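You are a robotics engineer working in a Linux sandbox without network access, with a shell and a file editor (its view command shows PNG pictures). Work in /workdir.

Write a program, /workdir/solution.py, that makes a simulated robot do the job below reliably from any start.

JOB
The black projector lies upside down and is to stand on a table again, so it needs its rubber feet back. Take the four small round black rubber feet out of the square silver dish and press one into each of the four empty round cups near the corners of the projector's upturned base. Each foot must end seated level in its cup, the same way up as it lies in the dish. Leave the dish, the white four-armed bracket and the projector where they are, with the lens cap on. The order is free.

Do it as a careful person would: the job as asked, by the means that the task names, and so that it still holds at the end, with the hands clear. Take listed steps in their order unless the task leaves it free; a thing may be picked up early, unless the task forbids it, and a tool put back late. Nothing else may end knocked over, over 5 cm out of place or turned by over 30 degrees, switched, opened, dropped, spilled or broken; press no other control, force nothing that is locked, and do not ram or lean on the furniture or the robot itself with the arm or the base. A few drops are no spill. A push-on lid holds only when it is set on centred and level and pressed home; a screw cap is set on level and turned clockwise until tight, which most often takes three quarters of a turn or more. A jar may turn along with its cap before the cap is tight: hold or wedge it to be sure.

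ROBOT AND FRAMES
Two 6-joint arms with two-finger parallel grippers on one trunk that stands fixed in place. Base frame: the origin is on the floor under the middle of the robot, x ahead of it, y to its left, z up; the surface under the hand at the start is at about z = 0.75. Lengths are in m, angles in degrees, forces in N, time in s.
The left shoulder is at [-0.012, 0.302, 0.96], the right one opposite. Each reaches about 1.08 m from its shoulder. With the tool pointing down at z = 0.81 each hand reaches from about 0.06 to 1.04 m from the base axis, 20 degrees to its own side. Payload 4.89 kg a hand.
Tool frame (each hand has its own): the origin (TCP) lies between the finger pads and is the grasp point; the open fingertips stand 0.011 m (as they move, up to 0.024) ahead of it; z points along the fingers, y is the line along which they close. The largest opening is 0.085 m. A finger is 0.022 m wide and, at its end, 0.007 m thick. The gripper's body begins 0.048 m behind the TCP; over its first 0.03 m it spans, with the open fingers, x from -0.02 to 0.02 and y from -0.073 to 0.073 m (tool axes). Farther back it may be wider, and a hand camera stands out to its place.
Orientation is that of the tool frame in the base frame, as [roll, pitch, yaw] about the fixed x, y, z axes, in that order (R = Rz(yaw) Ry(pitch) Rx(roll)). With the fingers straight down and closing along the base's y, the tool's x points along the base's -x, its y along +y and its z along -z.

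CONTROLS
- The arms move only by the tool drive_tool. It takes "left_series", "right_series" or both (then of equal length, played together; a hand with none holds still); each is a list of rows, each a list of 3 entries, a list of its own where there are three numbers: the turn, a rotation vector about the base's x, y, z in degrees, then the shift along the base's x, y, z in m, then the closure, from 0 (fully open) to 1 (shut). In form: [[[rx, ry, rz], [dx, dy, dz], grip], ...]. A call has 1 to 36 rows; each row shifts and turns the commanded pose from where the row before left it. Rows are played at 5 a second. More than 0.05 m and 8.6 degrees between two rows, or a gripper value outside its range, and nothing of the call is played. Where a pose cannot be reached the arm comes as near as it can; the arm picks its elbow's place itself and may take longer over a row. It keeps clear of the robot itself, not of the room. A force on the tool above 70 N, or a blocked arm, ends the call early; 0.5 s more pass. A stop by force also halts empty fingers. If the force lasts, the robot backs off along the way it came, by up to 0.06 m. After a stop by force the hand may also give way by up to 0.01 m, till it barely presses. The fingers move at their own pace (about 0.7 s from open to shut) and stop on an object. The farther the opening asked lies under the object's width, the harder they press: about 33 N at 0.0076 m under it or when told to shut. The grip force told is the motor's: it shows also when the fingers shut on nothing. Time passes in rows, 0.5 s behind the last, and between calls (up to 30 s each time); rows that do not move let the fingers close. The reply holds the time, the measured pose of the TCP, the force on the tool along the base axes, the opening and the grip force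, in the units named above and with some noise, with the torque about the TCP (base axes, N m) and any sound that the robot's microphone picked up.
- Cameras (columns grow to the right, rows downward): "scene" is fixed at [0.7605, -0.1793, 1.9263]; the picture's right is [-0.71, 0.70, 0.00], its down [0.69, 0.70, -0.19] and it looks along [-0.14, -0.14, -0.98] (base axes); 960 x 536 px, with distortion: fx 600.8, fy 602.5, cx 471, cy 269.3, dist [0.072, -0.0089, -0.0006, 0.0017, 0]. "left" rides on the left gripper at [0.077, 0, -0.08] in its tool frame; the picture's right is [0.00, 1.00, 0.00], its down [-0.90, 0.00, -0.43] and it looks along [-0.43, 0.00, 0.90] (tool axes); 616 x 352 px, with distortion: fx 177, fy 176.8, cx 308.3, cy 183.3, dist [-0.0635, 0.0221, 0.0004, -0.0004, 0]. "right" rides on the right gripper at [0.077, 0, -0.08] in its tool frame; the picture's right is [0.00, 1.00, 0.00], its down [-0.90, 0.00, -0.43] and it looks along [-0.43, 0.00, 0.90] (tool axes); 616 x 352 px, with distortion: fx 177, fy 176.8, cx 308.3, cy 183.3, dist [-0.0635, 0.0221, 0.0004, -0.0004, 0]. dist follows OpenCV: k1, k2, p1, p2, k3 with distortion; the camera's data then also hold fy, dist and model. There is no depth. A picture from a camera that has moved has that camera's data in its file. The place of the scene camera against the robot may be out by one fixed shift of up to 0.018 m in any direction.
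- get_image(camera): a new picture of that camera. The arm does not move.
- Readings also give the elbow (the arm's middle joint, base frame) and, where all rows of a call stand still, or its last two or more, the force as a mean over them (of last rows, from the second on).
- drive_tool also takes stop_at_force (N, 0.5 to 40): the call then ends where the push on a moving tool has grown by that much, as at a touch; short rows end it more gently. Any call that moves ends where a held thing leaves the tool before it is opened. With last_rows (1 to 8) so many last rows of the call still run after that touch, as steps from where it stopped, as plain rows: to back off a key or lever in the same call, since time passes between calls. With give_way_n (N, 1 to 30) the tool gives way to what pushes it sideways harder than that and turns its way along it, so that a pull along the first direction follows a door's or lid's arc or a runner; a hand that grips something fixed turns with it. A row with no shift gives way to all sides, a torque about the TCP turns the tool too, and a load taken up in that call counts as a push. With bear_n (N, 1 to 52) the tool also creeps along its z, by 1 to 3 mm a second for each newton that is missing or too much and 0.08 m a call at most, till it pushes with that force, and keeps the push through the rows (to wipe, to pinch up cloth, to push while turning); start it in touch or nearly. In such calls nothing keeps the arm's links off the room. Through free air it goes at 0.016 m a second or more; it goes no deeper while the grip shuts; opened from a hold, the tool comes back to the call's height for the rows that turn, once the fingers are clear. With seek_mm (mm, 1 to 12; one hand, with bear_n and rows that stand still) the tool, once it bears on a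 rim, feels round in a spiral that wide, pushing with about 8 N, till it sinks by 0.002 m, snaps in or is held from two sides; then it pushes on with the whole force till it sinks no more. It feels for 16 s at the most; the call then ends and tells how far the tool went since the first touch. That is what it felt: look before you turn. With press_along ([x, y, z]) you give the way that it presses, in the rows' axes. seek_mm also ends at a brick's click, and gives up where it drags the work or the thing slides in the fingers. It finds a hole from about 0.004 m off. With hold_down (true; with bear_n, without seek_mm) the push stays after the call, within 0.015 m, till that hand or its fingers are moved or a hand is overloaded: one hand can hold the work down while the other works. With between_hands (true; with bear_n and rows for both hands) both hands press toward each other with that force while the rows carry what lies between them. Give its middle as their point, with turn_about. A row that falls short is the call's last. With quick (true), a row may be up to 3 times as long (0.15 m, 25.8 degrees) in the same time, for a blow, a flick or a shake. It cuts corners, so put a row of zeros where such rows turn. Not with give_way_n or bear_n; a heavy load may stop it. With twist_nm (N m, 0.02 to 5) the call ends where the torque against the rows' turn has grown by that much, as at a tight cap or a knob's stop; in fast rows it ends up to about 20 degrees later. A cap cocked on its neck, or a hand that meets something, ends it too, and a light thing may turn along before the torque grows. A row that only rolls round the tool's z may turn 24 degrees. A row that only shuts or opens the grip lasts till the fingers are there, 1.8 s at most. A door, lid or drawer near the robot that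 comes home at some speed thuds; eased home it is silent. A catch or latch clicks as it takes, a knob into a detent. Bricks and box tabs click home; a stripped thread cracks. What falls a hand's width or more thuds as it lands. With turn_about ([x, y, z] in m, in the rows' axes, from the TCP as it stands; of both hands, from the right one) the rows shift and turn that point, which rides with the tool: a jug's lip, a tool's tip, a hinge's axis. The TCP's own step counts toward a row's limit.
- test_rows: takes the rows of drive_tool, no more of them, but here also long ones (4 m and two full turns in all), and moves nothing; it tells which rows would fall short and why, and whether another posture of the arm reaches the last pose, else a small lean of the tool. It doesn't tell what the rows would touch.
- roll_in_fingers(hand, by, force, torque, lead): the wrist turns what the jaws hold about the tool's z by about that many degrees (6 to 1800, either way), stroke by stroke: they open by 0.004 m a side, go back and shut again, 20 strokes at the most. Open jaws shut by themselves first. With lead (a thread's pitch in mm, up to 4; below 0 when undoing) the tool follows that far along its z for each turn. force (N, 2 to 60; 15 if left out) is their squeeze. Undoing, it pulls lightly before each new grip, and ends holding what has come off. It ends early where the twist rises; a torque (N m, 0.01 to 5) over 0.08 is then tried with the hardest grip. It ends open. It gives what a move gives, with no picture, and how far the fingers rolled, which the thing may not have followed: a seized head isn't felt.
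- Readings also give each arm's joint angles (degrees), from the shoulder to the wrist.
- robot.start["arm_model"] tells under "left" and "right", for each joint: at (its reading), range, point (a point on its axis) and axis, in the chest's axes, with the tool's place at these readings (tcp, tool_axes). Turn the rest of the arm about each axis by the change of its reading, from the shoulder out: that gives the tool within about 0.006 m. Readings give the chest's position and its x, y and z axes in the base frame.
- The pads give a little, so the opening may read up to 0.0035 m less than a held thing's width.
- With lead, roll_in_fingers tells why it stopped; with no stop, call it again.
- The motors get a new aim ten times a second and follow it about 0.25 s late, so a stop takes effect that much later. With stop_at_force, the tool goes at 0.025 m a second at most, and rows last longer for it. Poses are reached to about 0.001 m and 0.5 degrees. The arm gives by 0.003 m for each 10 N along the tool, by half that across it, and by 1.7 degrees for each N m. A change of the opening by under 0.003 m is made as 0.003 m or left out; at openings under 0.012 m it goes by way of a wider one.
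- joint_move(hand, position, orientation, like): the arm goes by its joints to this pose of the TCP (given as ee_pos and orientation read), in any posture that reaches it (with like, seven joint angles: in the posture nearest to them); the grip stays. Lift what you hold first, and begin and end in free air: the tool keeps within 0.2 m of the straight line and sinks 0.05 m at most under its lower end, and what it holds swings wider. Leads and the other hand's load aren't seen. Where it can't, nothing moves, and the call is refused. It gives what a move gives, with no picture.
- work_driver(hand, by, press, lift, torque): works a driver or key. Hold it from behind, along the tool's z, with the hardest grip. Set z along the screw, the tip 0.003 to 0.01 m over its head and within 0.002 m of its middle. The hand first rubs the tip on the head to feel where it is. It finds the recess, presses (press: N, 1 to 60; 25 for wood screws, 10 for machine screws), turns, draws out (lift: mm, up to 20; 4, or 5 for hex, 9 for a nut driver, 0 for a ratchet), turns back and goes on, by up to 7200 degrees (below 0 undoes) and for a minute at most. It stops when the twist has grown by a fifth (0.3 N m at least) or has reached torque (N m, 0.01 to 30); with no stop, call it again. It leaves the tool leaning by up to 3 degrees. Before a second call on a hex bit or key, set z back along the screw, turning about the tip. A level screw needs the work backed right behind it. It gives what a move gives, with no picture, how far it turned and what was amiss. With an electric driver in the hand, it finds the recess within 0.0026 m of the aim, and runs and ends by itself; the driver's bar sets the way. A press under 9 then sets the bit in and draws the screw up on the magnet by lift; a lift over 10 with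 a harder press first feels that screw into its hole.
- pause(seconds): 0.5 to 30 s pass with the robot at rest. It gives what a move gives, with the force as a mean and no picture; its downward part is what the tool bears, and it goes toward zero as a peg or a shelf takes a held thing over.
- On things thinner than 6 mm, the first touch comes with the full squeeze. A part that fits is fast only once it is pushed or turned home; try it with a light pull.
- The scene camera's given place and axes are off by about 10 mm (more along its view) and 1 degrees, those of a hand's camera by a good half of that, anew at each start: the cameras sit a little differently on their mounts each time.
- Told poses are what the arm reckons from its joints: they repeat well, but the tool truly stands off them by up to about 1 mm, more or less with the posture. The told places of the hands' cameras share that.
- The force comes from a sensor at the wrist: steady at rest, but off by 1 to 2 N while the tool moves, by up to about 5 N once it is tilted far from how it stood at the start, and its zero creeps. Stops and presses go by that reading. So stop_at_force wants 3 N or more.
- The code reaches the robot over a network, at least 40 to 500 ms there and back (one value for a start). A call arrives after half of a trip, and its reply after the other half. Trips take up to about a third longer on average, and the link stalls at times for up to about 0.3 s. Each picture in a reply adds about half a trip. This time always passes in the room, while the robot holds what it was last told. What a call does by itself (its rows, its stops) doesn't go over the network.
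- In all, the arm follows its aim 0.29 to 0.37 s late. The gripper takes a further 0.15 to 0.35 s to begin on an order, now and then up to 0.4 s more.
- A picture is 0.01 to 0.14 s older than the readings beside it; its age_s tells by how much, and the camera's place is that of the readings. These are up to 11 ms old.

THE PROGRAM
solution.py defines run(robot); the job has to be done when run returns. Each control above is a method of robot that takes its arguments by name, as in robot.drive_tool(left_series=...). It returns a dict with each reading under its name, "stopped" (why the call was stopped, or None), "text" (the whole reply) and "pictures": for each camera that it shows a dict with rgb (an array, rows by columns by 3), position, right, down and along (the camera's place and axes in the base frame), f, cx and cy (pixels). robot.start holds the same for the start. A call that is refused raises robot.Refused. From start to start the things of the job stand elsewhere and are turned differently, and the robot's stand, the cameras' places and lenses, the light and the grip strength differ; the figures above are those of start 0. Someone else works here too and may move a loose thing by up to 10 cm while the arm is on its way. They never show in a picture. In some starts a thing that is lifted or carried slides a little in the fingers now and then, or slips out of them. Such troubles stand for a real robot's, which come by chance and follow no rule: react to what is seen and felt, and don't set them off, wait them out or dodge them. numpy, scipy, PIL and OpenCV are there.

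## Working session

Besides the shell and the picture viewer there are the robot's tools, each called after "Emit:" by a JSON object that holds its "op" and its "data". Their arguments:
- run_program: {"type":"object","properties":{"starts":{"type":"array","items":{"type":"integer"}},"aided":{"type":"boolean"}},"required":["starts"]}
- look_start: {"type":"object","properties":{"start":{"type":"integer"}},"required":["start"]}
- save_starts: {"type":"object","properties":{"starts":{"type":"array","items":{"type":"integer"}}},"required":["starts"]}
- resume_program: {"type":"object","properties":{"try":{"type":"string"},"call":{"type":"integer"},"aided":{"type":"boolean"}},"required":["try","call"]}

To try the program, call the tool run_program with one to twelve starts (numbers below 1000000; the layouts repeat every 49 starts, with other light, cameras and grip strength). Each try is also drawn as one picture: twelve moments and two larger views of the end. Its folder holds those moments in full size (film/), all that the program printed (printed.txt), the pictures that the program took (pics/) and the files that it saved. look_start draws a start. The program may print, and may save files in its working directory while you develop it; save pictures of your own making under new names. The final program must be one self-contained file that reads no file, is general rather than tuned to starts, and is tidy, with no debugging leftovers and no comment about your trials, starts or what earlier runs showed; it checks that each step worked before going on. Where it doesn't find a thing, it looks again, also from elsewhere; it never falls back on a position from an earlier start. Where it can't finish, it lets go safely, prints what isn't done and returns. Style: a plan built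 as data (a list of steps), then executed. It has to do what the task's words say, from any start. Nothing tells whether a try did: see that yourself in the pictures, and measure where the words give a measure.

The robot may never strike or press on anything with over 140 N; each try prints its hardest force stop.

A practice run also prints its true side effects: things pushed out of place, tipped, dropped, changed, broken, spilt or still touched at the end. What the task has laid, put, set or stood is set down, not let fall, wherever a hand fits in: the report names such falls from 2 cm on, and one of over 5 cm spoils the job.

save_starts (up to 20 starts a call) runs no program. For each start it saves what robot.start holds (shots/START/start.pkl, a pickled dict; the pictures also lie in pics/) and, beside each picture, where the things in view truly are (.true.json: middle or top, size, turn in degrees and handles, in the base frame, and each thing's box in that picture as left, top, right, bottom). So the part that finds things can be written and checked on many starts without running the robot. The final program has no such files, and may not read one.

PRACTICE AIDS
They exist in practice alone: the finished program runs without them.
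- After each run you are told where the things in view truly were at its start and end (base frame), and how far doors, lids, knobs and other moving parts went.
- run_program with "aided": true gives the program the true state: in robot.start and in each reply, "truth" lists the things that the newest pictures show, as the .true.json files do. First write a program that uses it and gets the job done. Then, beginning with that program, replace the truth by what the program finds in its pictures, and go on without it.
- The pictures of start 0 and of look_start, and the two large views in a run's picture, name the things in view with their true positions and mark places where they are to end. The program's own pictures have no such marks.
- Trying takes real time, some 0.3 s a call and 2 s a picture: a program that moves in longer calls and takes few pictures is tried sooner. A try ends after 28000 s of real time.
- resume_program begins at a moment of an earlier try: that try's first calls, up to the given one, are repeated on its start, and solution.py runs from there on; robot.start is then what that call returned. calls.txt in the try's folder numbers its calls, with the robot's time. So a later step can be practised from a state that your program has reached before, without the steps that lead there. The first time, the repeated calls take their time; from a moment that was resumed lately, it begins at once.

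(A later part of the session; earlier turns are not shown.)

View /tmp/a.png

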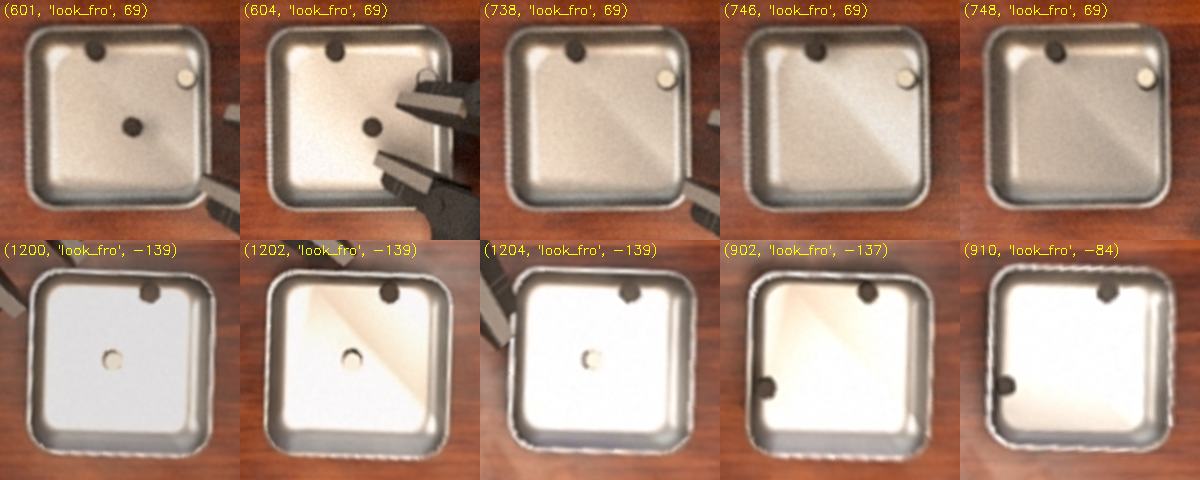

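```bash
cd /workdir; ls runs | tail -30; wc -l dev/*.py; grep "^moved\|^grip" runs/028*/dbg.txt
```

```text
019_start10
019_start12
019_start13
019_start6
019_start8
020_start24
020_start37
021_start24
021_start35
022_start24
022_start35
023_start1
023_start13
023_start14
023_start2
023_start3
023_start4
024_start2
025_start2
026_start0
026_start13
026_start16
026_start30
026_start32
026_start9
027_start13
027_start16
027_start32
027_start9
028_start1
    49 dev/ba.py
   103 dev/base.py
    20 dev/db.py
    91 dev/hook.py
     1 dev/keys.py
     9 dev/logs.py
   397 dev/p1_see.py
   233 dev/p1_v2.py
   382 dev/p1_v4.py
   230 dev/p2_arm.py
   171 dev/p2_v2.py
   223 dev/p2_v3.py
   222 dev/p2_v4.py
   701 dev/p3_job.py
   300 dev/p3_v1.py
   354 dev/p3_v2.py
   585 dev/p3_v3.py
   670 dev/p3_v4.py
    21 dev/t_bench.py
    33 dev/t_fallen.py
    30 dev/t_flat.py
     7 dev/t_plan.py
    13 dev/t_proj.py
    19 dev/t_round.py
     8 dev/t_scene.py
    25 dev/tests.py
    37 dev/tests_flip.py
    38 dev/tests_stray.py
    24 dev/view.py
    95 dev/vis.py
  5091 total
grip floor -2.9 up 0.5 0.01 27.2
moved 0.68
```

```bash
cd /workdir; cat dev/p1_see.py
```

```text
"""Puts the four rubber feet from the silver dish into the cups of the upturned projector.

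A foot is pinched with the lower corners of the fingertips while the tool leans, so that the hand
camera looks straight down on it and the far cups are within reach. Lengths are in m, angles in degrees.
"""
import collections
import itertools

import cv2
import numpy as np
from scipy.linalg import null_space
from scipy.ndimage import gaussian_filter1d
from scipy.optimize import least_squares
from scipy.spatial.transform import Rotation

UP = np.array([0.0, 0.0, 1.0])

# Heights in the base frame.
TABLE = 0.75
DISH_FLOOR = 0.7538
DISH_RIM = 0.762
HOUSING = 0.847
BASE = 0.8586
CUP_FLOOR = 0.865
CUP_RIM = 0.868
PROJECTOR_TOP = 0.87

# Sizes of the things.
FOOT_RADIUS = 0.005
FOOT_HEIGHT = 0.005
BRASS_RADIUS = 0.00345
CUP_RADIUS = 0.0062
DISH_HALF = 0.045
DISH_WALL = (0.037, 0.044)  # where it begins and ends to rise, from the middle

# The projector's base in its own axes: the cups, and the white stickers with their areas.
CUPS = {"lens side rear": (0.1145, 0.096), "lens side front": (0.1145, -0.0628),
        "vent side rear": (-0.1145, 0.096), "vent side front": (-0.1145, -0.0628)}
STICKERS = np.array([[0.002, 0.0521], [0.0039, 0.0851], [0.0908, 0.1035], [-0.0084, -0.0709]])
STICKER_AREAS = np.array([5.6e-4, 1.3e-4, 1.3e-4, 2.4e-4])
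# Its parts as rectangles: middle and half sizes.
PROJECTOR_BOXES = (((0.0, 0.0), (0.152, 0.139)), ((0.082, -0.11), (0.046, 0.053)))
FLAT_BASE = ((0.0, 0.017), (0.124, 0.092))
LENS_HUMP = ((0.082, -0.1), (0.024, 0.047))
TILT_FOOT = (0.016, -0.096)
BUMPS = (*CUPS.values(), TILT_FOOT)
ROUND_STICKERS = STICKERS[1:3]
# Heights at which a foot on the projector may rest: on the housing, on the base and on a cup.
PERCHES = np.arange(0.842, 0.871, 0.002)
# The ways in which the axis of a foot on its edge may point.
EDGE_AXES = np.array([[np.cos(turn), np.sin(turn), 0.0] for turn in np.radians(range(0, 180, 15))])

# Colour weights under which the inside of a disc is higher than what is round it.
DARK = (-1 / 3, -1 / 3, -1 / 3)
BRASS = (0.8, 0.6, -0.4)


class Trouble(Exception):
    """A step did not work."""


def about_z(angle):
    return Rotation.from_euler("z", angle, degrees=True).as_matrix()


def at_height(point, z):
    return np.array([point[0], point[1], z])


def apart(a, b):
    return float(np.hypot(a[0] - b[0], a[1] - b[1]))


def outside(local, box):
    """How far points lie outside a rectangle."""
    return np.linalg.norm(np.maximum(np.abs(np.subtract(local, box[0])) - box[1], 0), axis=-1)


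def to_nearest(local, spots):
    return np.min([np.linalg.norm(local - spot, axis=-1) for spot in spots], 0)


def beside_projector(local):
    return np.min([outside(local, box) for box in PROJECTOR_BOXES], 0)


class Place:
    """Where a thing lies on the table and how it is turned."""

    def __init__(self, xy, yaw):
        self.xy, self.yaw = np.array(xy[:2], float), float(yaw)
        self.axes = about_z(yaw)[:2, :2]

    def point(self, local, z):
        return at_height(self.xy + self.axes @ local, z)

    def local(self, points):
        return (np.asarray(points)[..., :2] - self.xy) @ self.axes


# ---------------------------------------------------------------- seeing

class View:
    """A picture with its camera. A hand camera has a mount, which corrects its place and axes."""

    def __init__(self, picture, mount=None):
        self.picture, self.on_hand = picture, mount is not None
        self.rgb = picture["rgb"].astype(np.float32)
        self.mounted(mount if self.on_hand else np.zeros(6))

    def mounted(self, mount):
        axes = np.column_stack([self.picture[key] for key in ("right", "down", "along")])
        self.position = np.array(self.picture["position"]) + axes @ mount[:3]
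        self.axes = axes @ Rotation.from_rotvec(mount[3:]).as_matrix()
        return self

    def project(self, points):
        camera = self.picture
        seen = (np.asarray(points, float) - self.position) @ self.axes
        x, y = np.moveaxis(seen[..., :2] / np.maximum(seen[..., 2:], 1e-3), -1, 0)
        k1, k2, p1, p2, k3 = camera["dist"]
        r2 = np.minimum(x * x + y * y, 5.0)
        gain = 1 + r2 * (k1 + r2 * (k2 + r2 * k3))
        column = camera["f"] * (x * gain + 2 * p1 * x * y + p2 * (r2 + 2 * x * x)) + camera["cx"]
        row = camera["fy"] * (y * gain + p1 * (r2 + 2 * y * y) + 2 * p2 * x * y) + camera["cy"]
        return np.stack([column, row], -1)

    def shows(self, points):
        """Which points are within the picture and not behind the hand."""
        pixels = self.project(points)
        x, y = np.moveaxis((pixels - [self.picture["cx"], self.picture["cy"]]) / self.picture["f"], -1, 0)
        behind_hand = self.on_hand & (y > 0.07 + 0.65 * np.maximum(np.abs(x) - 0.2, 0))
        return np.all((pixels > 0) & (pixels < self.rgb.shape[1::-1]), -1) & ~behind_hand

    def sample(self, points):
        pixels = self.project(points).astype(np.float32)
        return cv2.remap(self.rgb, pixels[..., 0], pixels[..., 1], cv2.INTER_CUBIC)

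    def brightness(self, centre):
        """Of the middle of a foot."""
        spots = centre + np.array(list(itertools.product((-0.0015, 0, 0.0015), (-0.0015, 0, 0.0015), [0])))
        return float(np.median(self.sample([spots]).mean(2)))

    def from_above(self, centre, half, cell):
        """A map of the level plane through centre: the points of its cells and their colours."""
        steps = np.arange(-round(half / cell), round(half / cell) + 1) * cell
        points = np.stack(np.meshgrid(steps, steps, [0.0], indexing="ij"), -1)[:, :, 0] + centre
        return points, self.sample(points)


def lightness(colours):
    return np.log(np.clip(colours, 0, 255) + 20)


def disc(diameter):
    size = int(diameter) // 2 * 2 + 1
    return cv2.getStructuringElement(cv2.MORPH_ELLIPSE, (size, size))


def peaks(values, reach, least):
    """Where a map is at its highest within reach, and over a least value."""
    return (values == cv2.dilate(values, disc(2 * reach))) & (values > least)


def fit_circle(view, centre, radius, weights, span=0.002, fixed=False):
    """Fits the edge of a level disc. Gives its centre, its radius and the share of edge found."""
    angles = np.radians(np.arange(0, 360, 7.5))
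    rays = np.column_stack([np.cos(angles), np.sin(angles), 0 * angles])
    model = np.column_stack([rays[:, :2], np.ones(len(rays))])
    each, prior = np.arange(len(rays)), 30.0 if fixed else 0.01
    centre, size = np.array(centre, float), radius
    for reach in (span, span, 0.0012, 0.0012):
        along = size + np.arange(-reach, reach + 1e-9, 1e-4)
        profiles = view.sample(centre + rays[:, None] * along[:, None]) @ np.float32(weights)
        fall = -gaussian_filter1d(profiles, 3, axis=1, order=1, mode="nearest")
        peak = np.argmax(fall[:, 1:-1], 1) + 1
        before, top, after = (fall[each, peak + k] for k in (-1, 0, 1))
        between = 0.5 * (before - after) / np.minimum(before - 2 * top + after, -1e-9)
        edge = along[peak] + 1e-4 * np.clip(between, -1, 1)
        weight = strength = np.clip(top / max(np.percentile(top, 60), 1e-6), 0, 1) ** 2
        for _ in range(8):
            fit = np.linalg.solve(model.T @ (model * weight[:, None]) + np.diag([1e-6, 1e-6, prior]),
                                  model.T @ (weight * edge) + [0, 0, prior * radius])
            miss = edge - model @ fit
            weight = strength / (1 + (miss / 0.0003) ** 2)
        centre[:2] += fit[:2]
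        size = fit[2]
    return centre, size, np.mean((np.abs(miss) < 0.0004) & (strength > 0.15))


def white_spots(view, centre, half, cell):
    """Middles and areas of the white spots on dark ground at the height of the projector's base."""
    points, colours = view.from_above(at_height(centre, BASE), half, cell)
    white = cv2.GaussianBlur(np.clip(colours, 0, 255).min(2), (0, 0), 0.001 / cell)
    ground = cv2.morphologyEx(white, cv2.MORPH_OPEN, np.ones((int(0.026 / cell) | 1,) * 2, np.uint8))
    rise = white - ground
    mask = (rise > 35) & (white > 1.5 * ground) & (rise > 0.5 * cv2.dilate(rise, disc(0.02 / cell)))
    mask = cv2.morphologyEx(mask.astype(np.uint8), cv2.MORPH_OPEN, disc(0.004 / cell))
    _, _, stats, middles = cv2.connectedComponentsWithStats(mask, connectivity=4)
    areas = stats[1:, cv2.CC_STAT_AREA] * cell ** 2
    spots = points[0, 0] + np.column_stack([middles[1:, ::-1] * cell, 0 * areas])
    keep = (areas > 0.5 * STICKER_AREAS.min()) & (areas < 2 * STICKER_AREAS.max()) & view.shows(spots)
    return spots[keep, :2], areas[keep]


def fit_place(local, seen):
    a, b = local - local.mean(0), seen - seen.mean(0)
    yaw = np.degrees(np.arctan2(np.sum(a[:, 0] * b[:, 1] - a[:, 1] * b[:, 0]), np.sum(a * b)))
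    return Place(seen.mean(0) - about_z(yaw)[:2, :2] @ local.mean(0), yaw)


def looks_like_base(view, place, stickers):
    """Whether the stickers have plain dark ground round them, and none that should show is missing."""
    ground = np.array([place.point(local, BASE) for local in itertools.product(
        (-0.1, -0.08, -0.06, -0.04, 0.04, 0.06, 0.08, 0.1), (-0.035, -0.01, 0.015, 0.04, 0.07))])
    ground = ground[view.shows(ground)]
    if len(ground) < 20:
        return False
    dark, light = (view.sample([points]).max(2) for points in (ground, [place.point(p, BASE) for p in STICKERS]))
    shown = view.shows([place.point(p, BASE) for p in STICKERS])
    return np.percentile(dark, 80) < 0.7 * np.median(light[0, stickers]) and light[0, shown].min() > 1.2 * np.median(dark)


def see_projector(view, centre, half):
    """The projector's place from at least three of its stickers, or None."""
    spots, areas = white_spots(view, centre, half + 0.14, 0.001 if half < 0.2 else 0.0015)
    alike = np.abs(np.log(areas / STICKER_AREAS[:, None])) < 0.65
    best, best_score = None, 0.0
    for i, j in itertools.combinations(range(len(STICKERS)), 2):
        length = apart(STICKERS[i], STICKERS[j])
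        for a, b in itertools.product(np.flatnonzero(alike[i]), np.flatnonzero(alike[j])):
            if abs(apart(spots[a], spots[b]) - length) > 0.003 + 0.08 * length:
                continue
            place = fit_place(STICKERS[[i, j]], spots[[a, b]])
            gaps = np.linalg.norm(place.local(spots) - STICKERS[:, None], axis=2) + ~alike
            found = gaps.min(1) < 0.009
            if found.sum() < 3:
                continue
            seen = spots[gaps.argmin(1)[found]]
            place = fit_place(STICKERS[found], seen)
            miss = np.linalg.norm(place.local(seen) - STICKERS[found], axis=1).max()
            score = found.sum() - miss / 0.01
            if miss < 0.002 * found.sum() and score > best_score and looks_like_base(view, place, found):
                best, best_score = place, score
    return best


def see_dish(view, centre, half, cell=0.002):
    """The place of the bright square that is most like the dish, or None."""
    points, colours = view.from_above(at_height(centre, DISH_FLOOR + 0.003), half + 0.07, cell)
    white = lightness(colours).min(2)
    white = cv2.morphologyEx(white, cv2.MORPH_CLOSE, disc(0.016 / cell))
    steps = np.arange(-round(0.08 / cell), round(0.08 / cell) + 1) * cell
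    offsets = np.stack(np.meshgrid(steps, steps, indexing="ij"), -1)
    within = np.abs(points - points.mean((0, 1))).max(2) <= half
    best, best_score = None, 0.28
    for yaw in range(0, 90, 6):
        inner, outer = [], []
        for turn in (0, 90, 180, 270):
            x, y = np.moveaxis(Place((0, 0), yaw + turn).local(offsets), -1, 0)
            for means, patch in ((inner, (np.minimum(x, y) > 0.018) & (np.maximum(x, y) < 0.042)),
                                 (outer, (np.abs(x - 0.053) < 0.006) & (np.abs(y) < 0.04))):
                means.append(cv2.filter2D(white, -1, np.float32(patch / patch.sum())))
        score = (np.min(inner, 0) + np.mean(inner, 0) - np.max(outer, 0) - np.mean(outer, 0)) / 2
        peak = np.unravel_index(np.argmax(np.where(within, score, -np.inf)), score.shape)
        if score[peak] > best_score:
            best, best_score = Place(points[peak], yaw), float(score[peak])
    dbg('  dish score', round(best_score, 2), tdish(best))  #dbg
    return best


def has_moved(dish, before, after):
    """Whether the dish's rim differs between two views from one pose."""
    (points, old), (_, new) = (view.from_above(dish.point((0, 0), DISH_RIM), 0.075, 0.001) for view in (before, after))
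    rim = (np.abs(np.abs(dish.local(points)).max(2) - DISH_HALF) < 0.008) & before.shows(points)
    change = (lightness(new).min(2) - lightness(old).min(2))[rim]
    dbg('moved', rim.any() and np.mean(np.abs(change - np.median(change)) > 0.25).round(2))  #dbg
    return rim.any() and np.mean(np.abs(change - np.median(change)) > 0.25) > 0.14


def see_feet(view, dish):
    """Centres of the feet that lie dark side up in the dish."""
    cell = 0.0005
    points, colours = view.from_above(dish.point((0, 0), DISH_FLOOR + FOOT_HEIGHT / 2), 0.075, cell)
    light = lightness(colours.mean(2))
    depth = cv2.GaussianBlur(cv2.morphologyEx(light, cv2.MORPH_BLACKHAT, disc(0.016 / cell)), (0, 0), 0.002 / cell)
    feet = []
    for guess in points[peaks(depth, 0.0045 / cell, 0.3) & (np.abs(dish.local(points)).max(2) < DISH_HALF + 0.003)]:
        centre, radius, share = fit_circle(view, guess, FOOT_RADIUS, DARK)
        if share > 0.7 and abs(radius / FOOT_RADIUS - 1) < 0.22 and all(apart(centre, f) > 0.007 for f in feet):
            feet.append(centre)
    return feet


def roundness(view, centre, half, cell):
    """For each point of a level plane, how well a foot's outline fits round it, be it light or dark."""
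    points, colours = view.from_above(centre, half + 0.008, cell)
    light = cv2.GaussianBlur(lightness(colours), (0, 0), 0.0005 / cell)
    along, across = np.gradient(light, cell / 0.001, axis=(0, 1))
    steep = (along ** 2 + across ** 2).mean(2)
    way = ((along + 1j * across) ** 2).mean(2) / (steep + 0.015 ** 2)
    steps = np.arange(-round(0.0075 / cell), round(0.0075 / cell) + 1) * cell
    offsets = steps[:, None] + 1j * steps
    ring, inner = (np.exp(-0.5 * ((np.abs(offsets) - radius) / 0.0006) ** 2) for radius in (FOOT_RADIUS, 0.002))
    ring, inner = ring / ring.sum(), inner / inner.sum()
    rays = ring * np.exp(2j * np.angle(offsets))
    fit = cv2.filter2D(way.real, -1, rays.real) + cv2.filter2D(way.imag, -1, rays.imag)
    plain = cv2.filter2D(steep, -1, inner) < cv2.filter2D(steep, -1, ring)
    rim = round(0.008 / cell)
    return points[rim:-rim, rim:-rim], (fit * plain * view.shows(points))[rim:-rim, rim:-rim]


def see_flat_feet(views, centre, half, dish, projector, cell=0.0005):
    """Discs of a foot's size on which two views agree: the score and the centre of each."""
    is_by_projector = beside_projector(projector.local(centre)) < 1.5 * half
    for floor in (TABLE, DISH_FLOOR, *(PERCHES if is_by_projector else ())):
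        (points, first), (_, second) = (roundness(view, at_height(centre, floor + 0.004), half, cell) for view in views)
        local = projector.local(points)
        if floor > DISH_RIM:
            possible = ((beside_projector(local) < 0.005) & (outside(local, PROJECTOR_BOXES[1]) > 0)
                        & (to_nearest(local, BUMPS) > 0.009) & (to_nearest(local, ROUND_STICKERS) > 0.006))
        else:
            in_dish = np.abs(dish.local(points)).max(-1) < DISH_HALF - 0.003
            possible = (beside_projector(local) > 0) & (in_dish == (floor == DISH_FLOOR))
        score = possible * (first + second + np.minimum(first, second)) / 3
        best = peaks(score, 0.004 / cell, 0.35)
        yield from ((value, at_height(point, floor + FOOT_HEIGHT / 2), None) for value, point in zip(score[best], points[best]))


def silhouette(view, floor, axis):
    """The near face and the side of a foot on its edge, as they show in a millimetre map of the ground."""
    centre = floor + FOOT_RADIUS * UP
    axis = axis if axis @ (view.position - centre) > 0 else -axis
    turns = np.radians(range(0, 360, 15))
    rim = FOOT_RADIUS * np.column_stack([np.cos(turns), np.sin(turns)]) @ null_space([axis]).T
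    rays = centre + np.vstack([rim + axis * FOOT_HEIGHT / 2, rim - axis * FOOT_HEIGHT / 2]) - view.position
    outline = (view.position - floor + rays * (floor[2] - view.position[2]) / rays[:, 2:])[:, 1::-1]
    face, whole = (cv2.fillConvexPoly(np.zeros((165, 165)), cv2.convexHull(np.int32(corners / 0.0002 + 82.5)), 1)
                   for corners in (outline[:len(rim)], outline))
    return [cv2.GaussianBlur(part, (0, 0), 4)[2::5, 2::5] for part in (face, whole - face)]


def ground_map(view, floor, half, relief):
    """A millimetre map of level ground: its points, its tints (which shadows change little), and where it shows."""
    points, colours = view.from_above(floor, half, 0.001)
    rays = (view.position - points) / (view.position - points)[..., 2:]
    ground = view.shows(points) & (relief(points) == floor[2])
    for up in (0.005, 0.01, 0.05, 0.09):
        ground &= relief(points + rays * up) < floor[2] + up + 0.001
    light = lightness(colours.astype(float))
    return points, light - 0.7 * light.mean(2, keepdims=True), ground.astype(float)


def fit_foot_on_edge(views, floor, relief):
    """The score, place and axis of the foot on its edge that best explains the tints near a point of plain ground."""
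    scores = []
    for view in views:
        points, tints, ground = ground_map(view, floor, 0.022, relief)
        patches = np.lib.stride_tricks.sliding_window_view(np.dstack([tints, ground]), (33, 33), (0, 1))
        for axis in EDGE_AXES if ground[16:-16, 16:-16].mean() > 0.5 else ():
            face, side = silhouette(view, floor, axis)
            window = cv2.dilate(face + side, disc(7)) > 0.5
            seen, shown = np.split(patches[..., window], [3], axis=2)
            model = np.array([face[window], side[window]])
            seen, model = ((values - (values * shown).sum(-1, keepdims=True) / (shown.sum(-1, keepdims=True) + 1e-6))
                           * shown for values in (seen, model))
            overlap = model @ seen.swapaxes(2, 3)
            explained = overlap * np.linalg.solve(model @ model.swapaxes(2, 3) + 0.1 * np.eye(2), overlap)
            scores.append(explained.sum((2, 3)) / (np.square(seen).sum((2, 3)) + 0.002 * window.sum())
                          * np.minimum(1, shown.mean((2, 3)) / 0.8) ** 2)
    if not scores:
        return 0.0, floor, EDGE_AXES[0]
    score = np.reshape(scores, (-1, len(EDGE_AXES), 13, 13)).mean(0)
    axis, row, column = np.unravel_index(score.argmax(), score.shape)
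    return score.max(), points[16 + row, 16 + column] + FOOT_HEIGHT / 2 * UP, EDGE_AXES[axis]


def see_feet_on_edge(views, centre, half, relief):
    """What may be feet that stand on their edge on the table or in the dish."""
    for z, view in itertools.product((TABLE, DISH_FLOOR), views):
        points, tints, ground = ground_map(view, at_height(centre, z), half + 0.008, relief)
        spot, round_it = (cv2.GaussianBlur(tints * ground[..., None], (0, 0), blur)
                          / (cv2.GaussianBlur(ground, (0, 0), blur)[..., None] + 1e-6) for blur in (2.5, 8))
        mark = np.linalg.norm(spot - round_it, axis=2) * cv2.erode(ground, disc(4))
        best = peaks(mark, 8, 0.03)
        for point in points[best][np.argsort(-mark[best])][:5]:
            yield fit_foot_on_edge(views, point, relief)


def see_changes(before, after, centre, half, cell=0.0015):
    """Middles of the small spots of a level plane that differ between two views, the strongest first."""
    (points, old), (_, new) = (view.from_above(centre, half, cell) for view in (before, after))
    old, new = (cv2.GaussianBlur(lightness(colours), (0, 0), 0.002 / cell) for colours in (old, new))
    change = np.maximum(new - cv2.dilate(old, disc(3)), cv2.erode(old, disc(3)) - new).mean(2)
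    change = cv2.morphologyEx(np.maximum(change, 0), cv2.MORPH_TOPHAT, disc(0.02 / cell))
    best = peaks(change, 0.015 / cell, 0.12)
    return points[best][np.argsort(-change[best])]
```

```bash
cd /workdir; cat dev/p2_arm.py
```

```text
# ---------------------------------------------------------------- moving

CORNER = np.array([-0.011, 0.0, 0.0239])  # the fingertips' lower edge, in the tool frame
LEAN = 40.0
CLEAR_HEIGHT = 0.895
OPEN, AJAR, PINCH, SHUT = 0.78, 0.82, 0.93, 1.0
TOUCH_FORCE = 3.5

# Balls that cover the hand and its camera: x, y, z in the tool frame, and radius.
HAND = np.array([[0, side * y, z, radius] for side in (-1, 1) for y, z, radius in (
    (0.010, 0.012, 0.014), (0.02, -0.01, 0.016), (0.04, -0.025, 0.02), (0.053, -0.055, 0.022), (0.05, -0.075, 0.024))]
    + [[0, 0, z, 0.045] for z in (-0.09, -0.14, -0.19)] + [[0.077, 0, -0.09, 0.035], [0.045, 0, -0.12, 0.03]])
# The ends and the backs of the open fingers and the underside of the hand, in the tool frame from the fingertips' edge.
UNDERSIDE = np.array([[max(along, 0), side * y, min(along, 0)] for along in np.arange(-0.028, 0.022, 0.004)
                      for side in (-1, 1) for y in (0.006, 0.011, 0.016)]
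                     + list(itertools.product([-0.026], (-0.025, 0, 0.025), (-0.08, -0.095, -0.11))))


def attitude(heading, tilt):
    """Tool axes for fingers that point down and, by tilt, toward heading; the camera is on top."""
    ahead, tilt = about_z(heading)[:, 0], np.radians(tilt)
    z = np.sin(tilt) * ahead - np.cos(tilt) * UP
    x = np.cos(tilt) * ahead + np.sin(tilt) * UP
    return np.column_stack([x, np.cross(z, x), z])


class Arm:
    """One arm. Its pose is the place of the fingertips' lower edge, a heading and a tilt.

    Swing is the heading counted from the line out of the arm's base, toward the robot's middle.
    """

    def __init__(self, robot, side):
        self.robot, self.side = robot, side
        self.sign = 1 if side == "right" else -1
        self.base = np.add(robot.start["chest position"], robot.start["arm_model"][side]["point"][0])
        self.reply, self.grip, self.parked = robot.start, OPEN, False
        self.load = None  # where a held foot is: ahead, aside and above the fingertips' edge
        self.way_back = None  # the pose from which a failed move began
        self.mount, self.calibrated = np.zeros(6), False
        self.pale = 255.0  # brighter than this, a foot shows its white side
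        self.take_measured_pose()

    @property
    def pose(self):
        return self.point, self.heading, self.tilt

    def reading(self, name):
        return np.array(self.reply[f"{self.side}_{name}"])

    def measured_axes(self):
        return Rotation.from_euler("xyz", self.reading("orientation"), degrees=True).as_matrix()

    def measured(self):
        return self.reading("ee_pos") + self.measured_axes() @ CORNER

    def take_measured_pose(self):
        self.point, self.axes = self.measured(), self.measured_axes()
        self.heading = np.degrees(np.arctan2(self.axes[1, 1], self.axes[0, 1])) + 90
        self.tilt = np.degrees(np.arctan2(self.axes[:, 2] @ about_z(self.heading)[:, 0], -self.axes[2, 2]))

    def bearing(self, point):
        return np.degrees(np.arctan2(point[1] - self.base[1], point[0] - self.base[0]))

    def heading_at(self, point, swing):
        return self.bearing(point) + self.sign * swing

    def swing_at(self, point, heading):
        return (self.sign * (heading - self.bearing(point)) + 30) % 360 - 30

    def posture(self, point, heading, tilt):
        """Elbow, wrist and roll angles at a pose, and the centres of the three wrist joints."""
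        axes = attitude(heading, tilt)
        along = axes[:, 2]
        outer = point - axes @ CORNER - 0.242 * along - self.base
        turn = np.arctan2(outer[1], outer[0]) - self.sign * np.arcsin(min(1, 0.134 / np.hypot(*outer[:2])))
        across = np.array([-np.sin(turn), np.cos(turn), 0.0])
        link = np.cross(along, across)
        link /= np.linalg.norm(link)
        middle = outer - 0.1 * link
        inner = middle - self.sign * 0.134 * across
        elbow = np.arccos(np.clip((inner @ inner - 0.425 ** 2 - 0.392 ** 2) / (2 * 0.425 * 0.392), -1, 1))
        wrist = np.arccos(self.sign * along @ across)
        roll = self.sign * np.arctan2(np.cross(-link, axes[:, 0]) @ along, -link @ axes[:, 0])
        return np.degrees([elbow, wrist, roll]), self.base + np.array([outer, middle, inner])

    def strain(self, point, heading, tilt):
        """Near 0 for an easy pose, over 1 for one at the end of the arm's reach or with its wrist on the table."""
        (elbow, wrist, roll), joints = self.posture(point, heading, tilt)
        return max(((90 - elbow) / 75) ** 3, ((elbow - 90) / 62) ** 3, ((wrist - 90) / 70) ** 4,
                   2.0 * (not -150 < roll < 171 or joints[:, 2].min() < TABLE + 0.08))

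    def clearance(self, point, heading, tilt, projector):
        """How far the hand and the wrist stay from the projector."""
        axes = attitude(heading, tilt)
        centres = np.vstack([point + (HAND[:, :3] - CORNER) @ axes.T, self.posture(point, heading, tilt)[1]])
        radii = np.append(HAND[:, 3], [0.06] * 3)
        beside = beside_projector(projector.local(centres))
        return float(np.min(np.hypot(beside, np.maximum(centres[:, 2] - PROJECTOR_TOP, 0)) - radii))

    def path(self, start, end, pace):
        """The poses between two poses. The hand rights itself midway where leaning would overstretch the arm."""
        points, _, tilts = zip(start, end)
        swings = [self.swing_at(point, heading) for point, heading, _ in (start, end)]
        turn = abs(swings[1] - swings[0]) + abs(self.bearing(points[1]) - self.bearing(points[0]))
        paths = []
        for righting in (0.0, 0.5, 1.0) if turn > 25 else (0.0,):
            lean = abs(tilts[1] - tilts[0]) + 4 * righting * max(tilts)
            count = int(np.ceil(max(1, np.linalg.norm(points[1] - points[0]) / pace - 1e-6,
                                    np.hypot(turn, lean) / min(6.0, 200 * pace))))
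            poses = []
            for part in np.arange(1, count + 1) / count:
                point, swing, tilt = (first + part * (last - first) for first, last in (points, swings, tilts))
                poses.append((point, self.heading_at(point, swing), tilt * (1 - righting * min(1, 4 * part, 4 - 4 * part))))
            paths.append(poses)
        return min(paths, key=lambda poses: max(0.9, *(self.strain(*pose) for pose in poses)))

    def move(self, point=None, heading=None, tilt=None, grip=None, **options):
        """Goes straight to a pose. What is left out stays as it is."""
        self.grip = self.grip if grip is None else grip
        if self.grip < PINCH:
            self.load = None
        return self.follow([[old if new is None else new for old, new in zip(self.pose, (point, heading, tilt))]], **options)

    def follow(self, stops, pace=0.04, rest=1, feel=False, yields=False):
        """Goes through poses without a halt. With feel it stops at a touch and tells whether there was one."""
        if self.strain(*stops[-1]) > 1.6 and not feel:
            raise Trouble(f"the {self.side} arm does not reach that far")
        start, poses = self.point, []
        self.way_back, self.parked = self.pose, False
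        for first, last in zip([self.pose, *stops], stops):
            poses += self.path(first, last, pace)
        poses += poses[-1:] * rest
        for first in range(0, len(poses), 36):
            rows = []
            for there, self.heading, self.tilt in poses[first:first + 36]:
                axes = attitude(self.heading, self.tilt)
                rows.append([Rotation.from_matrix(axes @ self.axes.T).as_rotvec(degrees=True).round(6).tolist(),
                             (there - self.point - (axes - self.axes) @ CORNER).round(8).tolist(), self.grip])
                self.point, self.axes = there, axes
            if self.play(rows, feel, yields):
                way = (self.point - start) / np.linalg.norm(self.point - start)
                self.point = start + way * ((self.measured() - start) @ way)
                break
        else:
            feel = False
        self.way_back = None
        return feel

    def play(self, rows, feel, yields):
        """Plays rows and checks that they went well. Tells whether they ended at a touch."""
        try:
            self.reply = self.robot.drive_tool(**{f"{self.side}_series": rows},
                                               **({"stop_at_force": TOUCH_FORCE} if feel else {}))
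            fault = self.reply["stopped"]
        except self.robot.Refused as refusal:
            fault = str(refusal)
        if self.load is not None and not self.holds_foot():
            self.load, self.way_back, fault = None, None, "the foot slipped out of the fingers"
        elif feel and fault and "asked" in fault:
            return True
        elif not (fault or yields) and np.linalg.norm(self.measured() - self.point) > 0.008:
            fault = "it fell short of its aim"
        if fault:
            dbg('STOP', self.reply['stopped'], mm(self.measured() - self.point), self.reading('width'))  #dbg
            self.take_measured_pose()
            raise Trouble(f"{self.side} arm: {fault}")
        return False

    def shift(self, ahead=0.0, aside=0.0, up=0.0, **options):
        return self.move(self.point + about_z(self.heading) @ [ahead, aside, up], **options)

    def eased(self, point, heading, tilt):
        """A pose with its tilt lessened as far as the arm's reach calls for."""
        return min(((point, heading, lean) for lean in np.linspace(tilt, 0, 9)), key=lambda pose: max(1.0, self.strain(*pose)))

    def rise(self, height=CLEAR_HEIGHT, rest=0, **options):
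        if self.point[2] < height - 0.001:
            pose = at_height(self.point, height), self.heading, self.tilt
            self.move(*(self.eased(*pose) if self.load is None else pose), rest=rest, **options)

    def travel(self, point, heading, tilt):
        """Goes to a pose by way of a height that clears everything on the table."""
        self.rise()
        if point[2] < CLEAR_HEIGHT:
            self.move(*self.eased(at_height(point, CLEAR_HEIGHT), heading, tilt), rest=0)
        self.move(point, heading, tilt, pace=0.02 if point[2] < CLEAR_HEIGHT else 0.04)

    def settle(self, goal, within=0.0004):
        """Comes down on a point again and again until the hand really stands there."""
        aim = np.array(goal, float)
        for gain in (1.0, 0.6, 0.6, 0.6, 0.6, 0.6):
            self.move(aim + 0.003 * UP, rest=0)
            self.move(aim)
            miss = goal - self.measured()
            if np.abs(miss).max() < within:
                return
            aim = aim + gain * miss
        dbg('  unsettled', mm(miss))  #dbg

    def touch(self, depth):
        """Feels its way down. Gives the point of the touch."""
        if not self.shift(up=-depth, pace=0.001, rest=0, feel=True):
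            raise Trouble("nothing was under the fingers")
        return self.measured()

    def bear_down(self, force):
        """From a touch, pushes straight down with a force and comes up again."""
        top, idle = self.point, self.reading("ft_force")[2] - TOUCH_FORCE / 2
        felt = 0.0
        while felt < force - 3 and top[2] - self.point[2] < 0.04:
            self.shift(up=-np.clip((force - felt) / 2800, 0.0015, 0.01), pace=0.003, rest=2, yields=True)
            felt = self.reading("ft_force")[2] - idle
        dbg('  pressed', round(felt, 1), self.reading('ft_force'))  #dbg
        self.move(top + 0.004 * UP, pace=0.01)

    def look(self):
        return View(self.robot.get_image(camera=self.side)["pictures"][self.side], self.mount)

    def holds_foot(self):
        return 0.0075 < self.reading("width") < 0.012

    def park(self):
        if not self.parked:
            rest = np.array([0.42, -0.6 * self.sign, 1.12])
            self.rise(1.0)
            self.move(rest, self.heading_at(rest, 150), 0.0)
            self.parked = True
```

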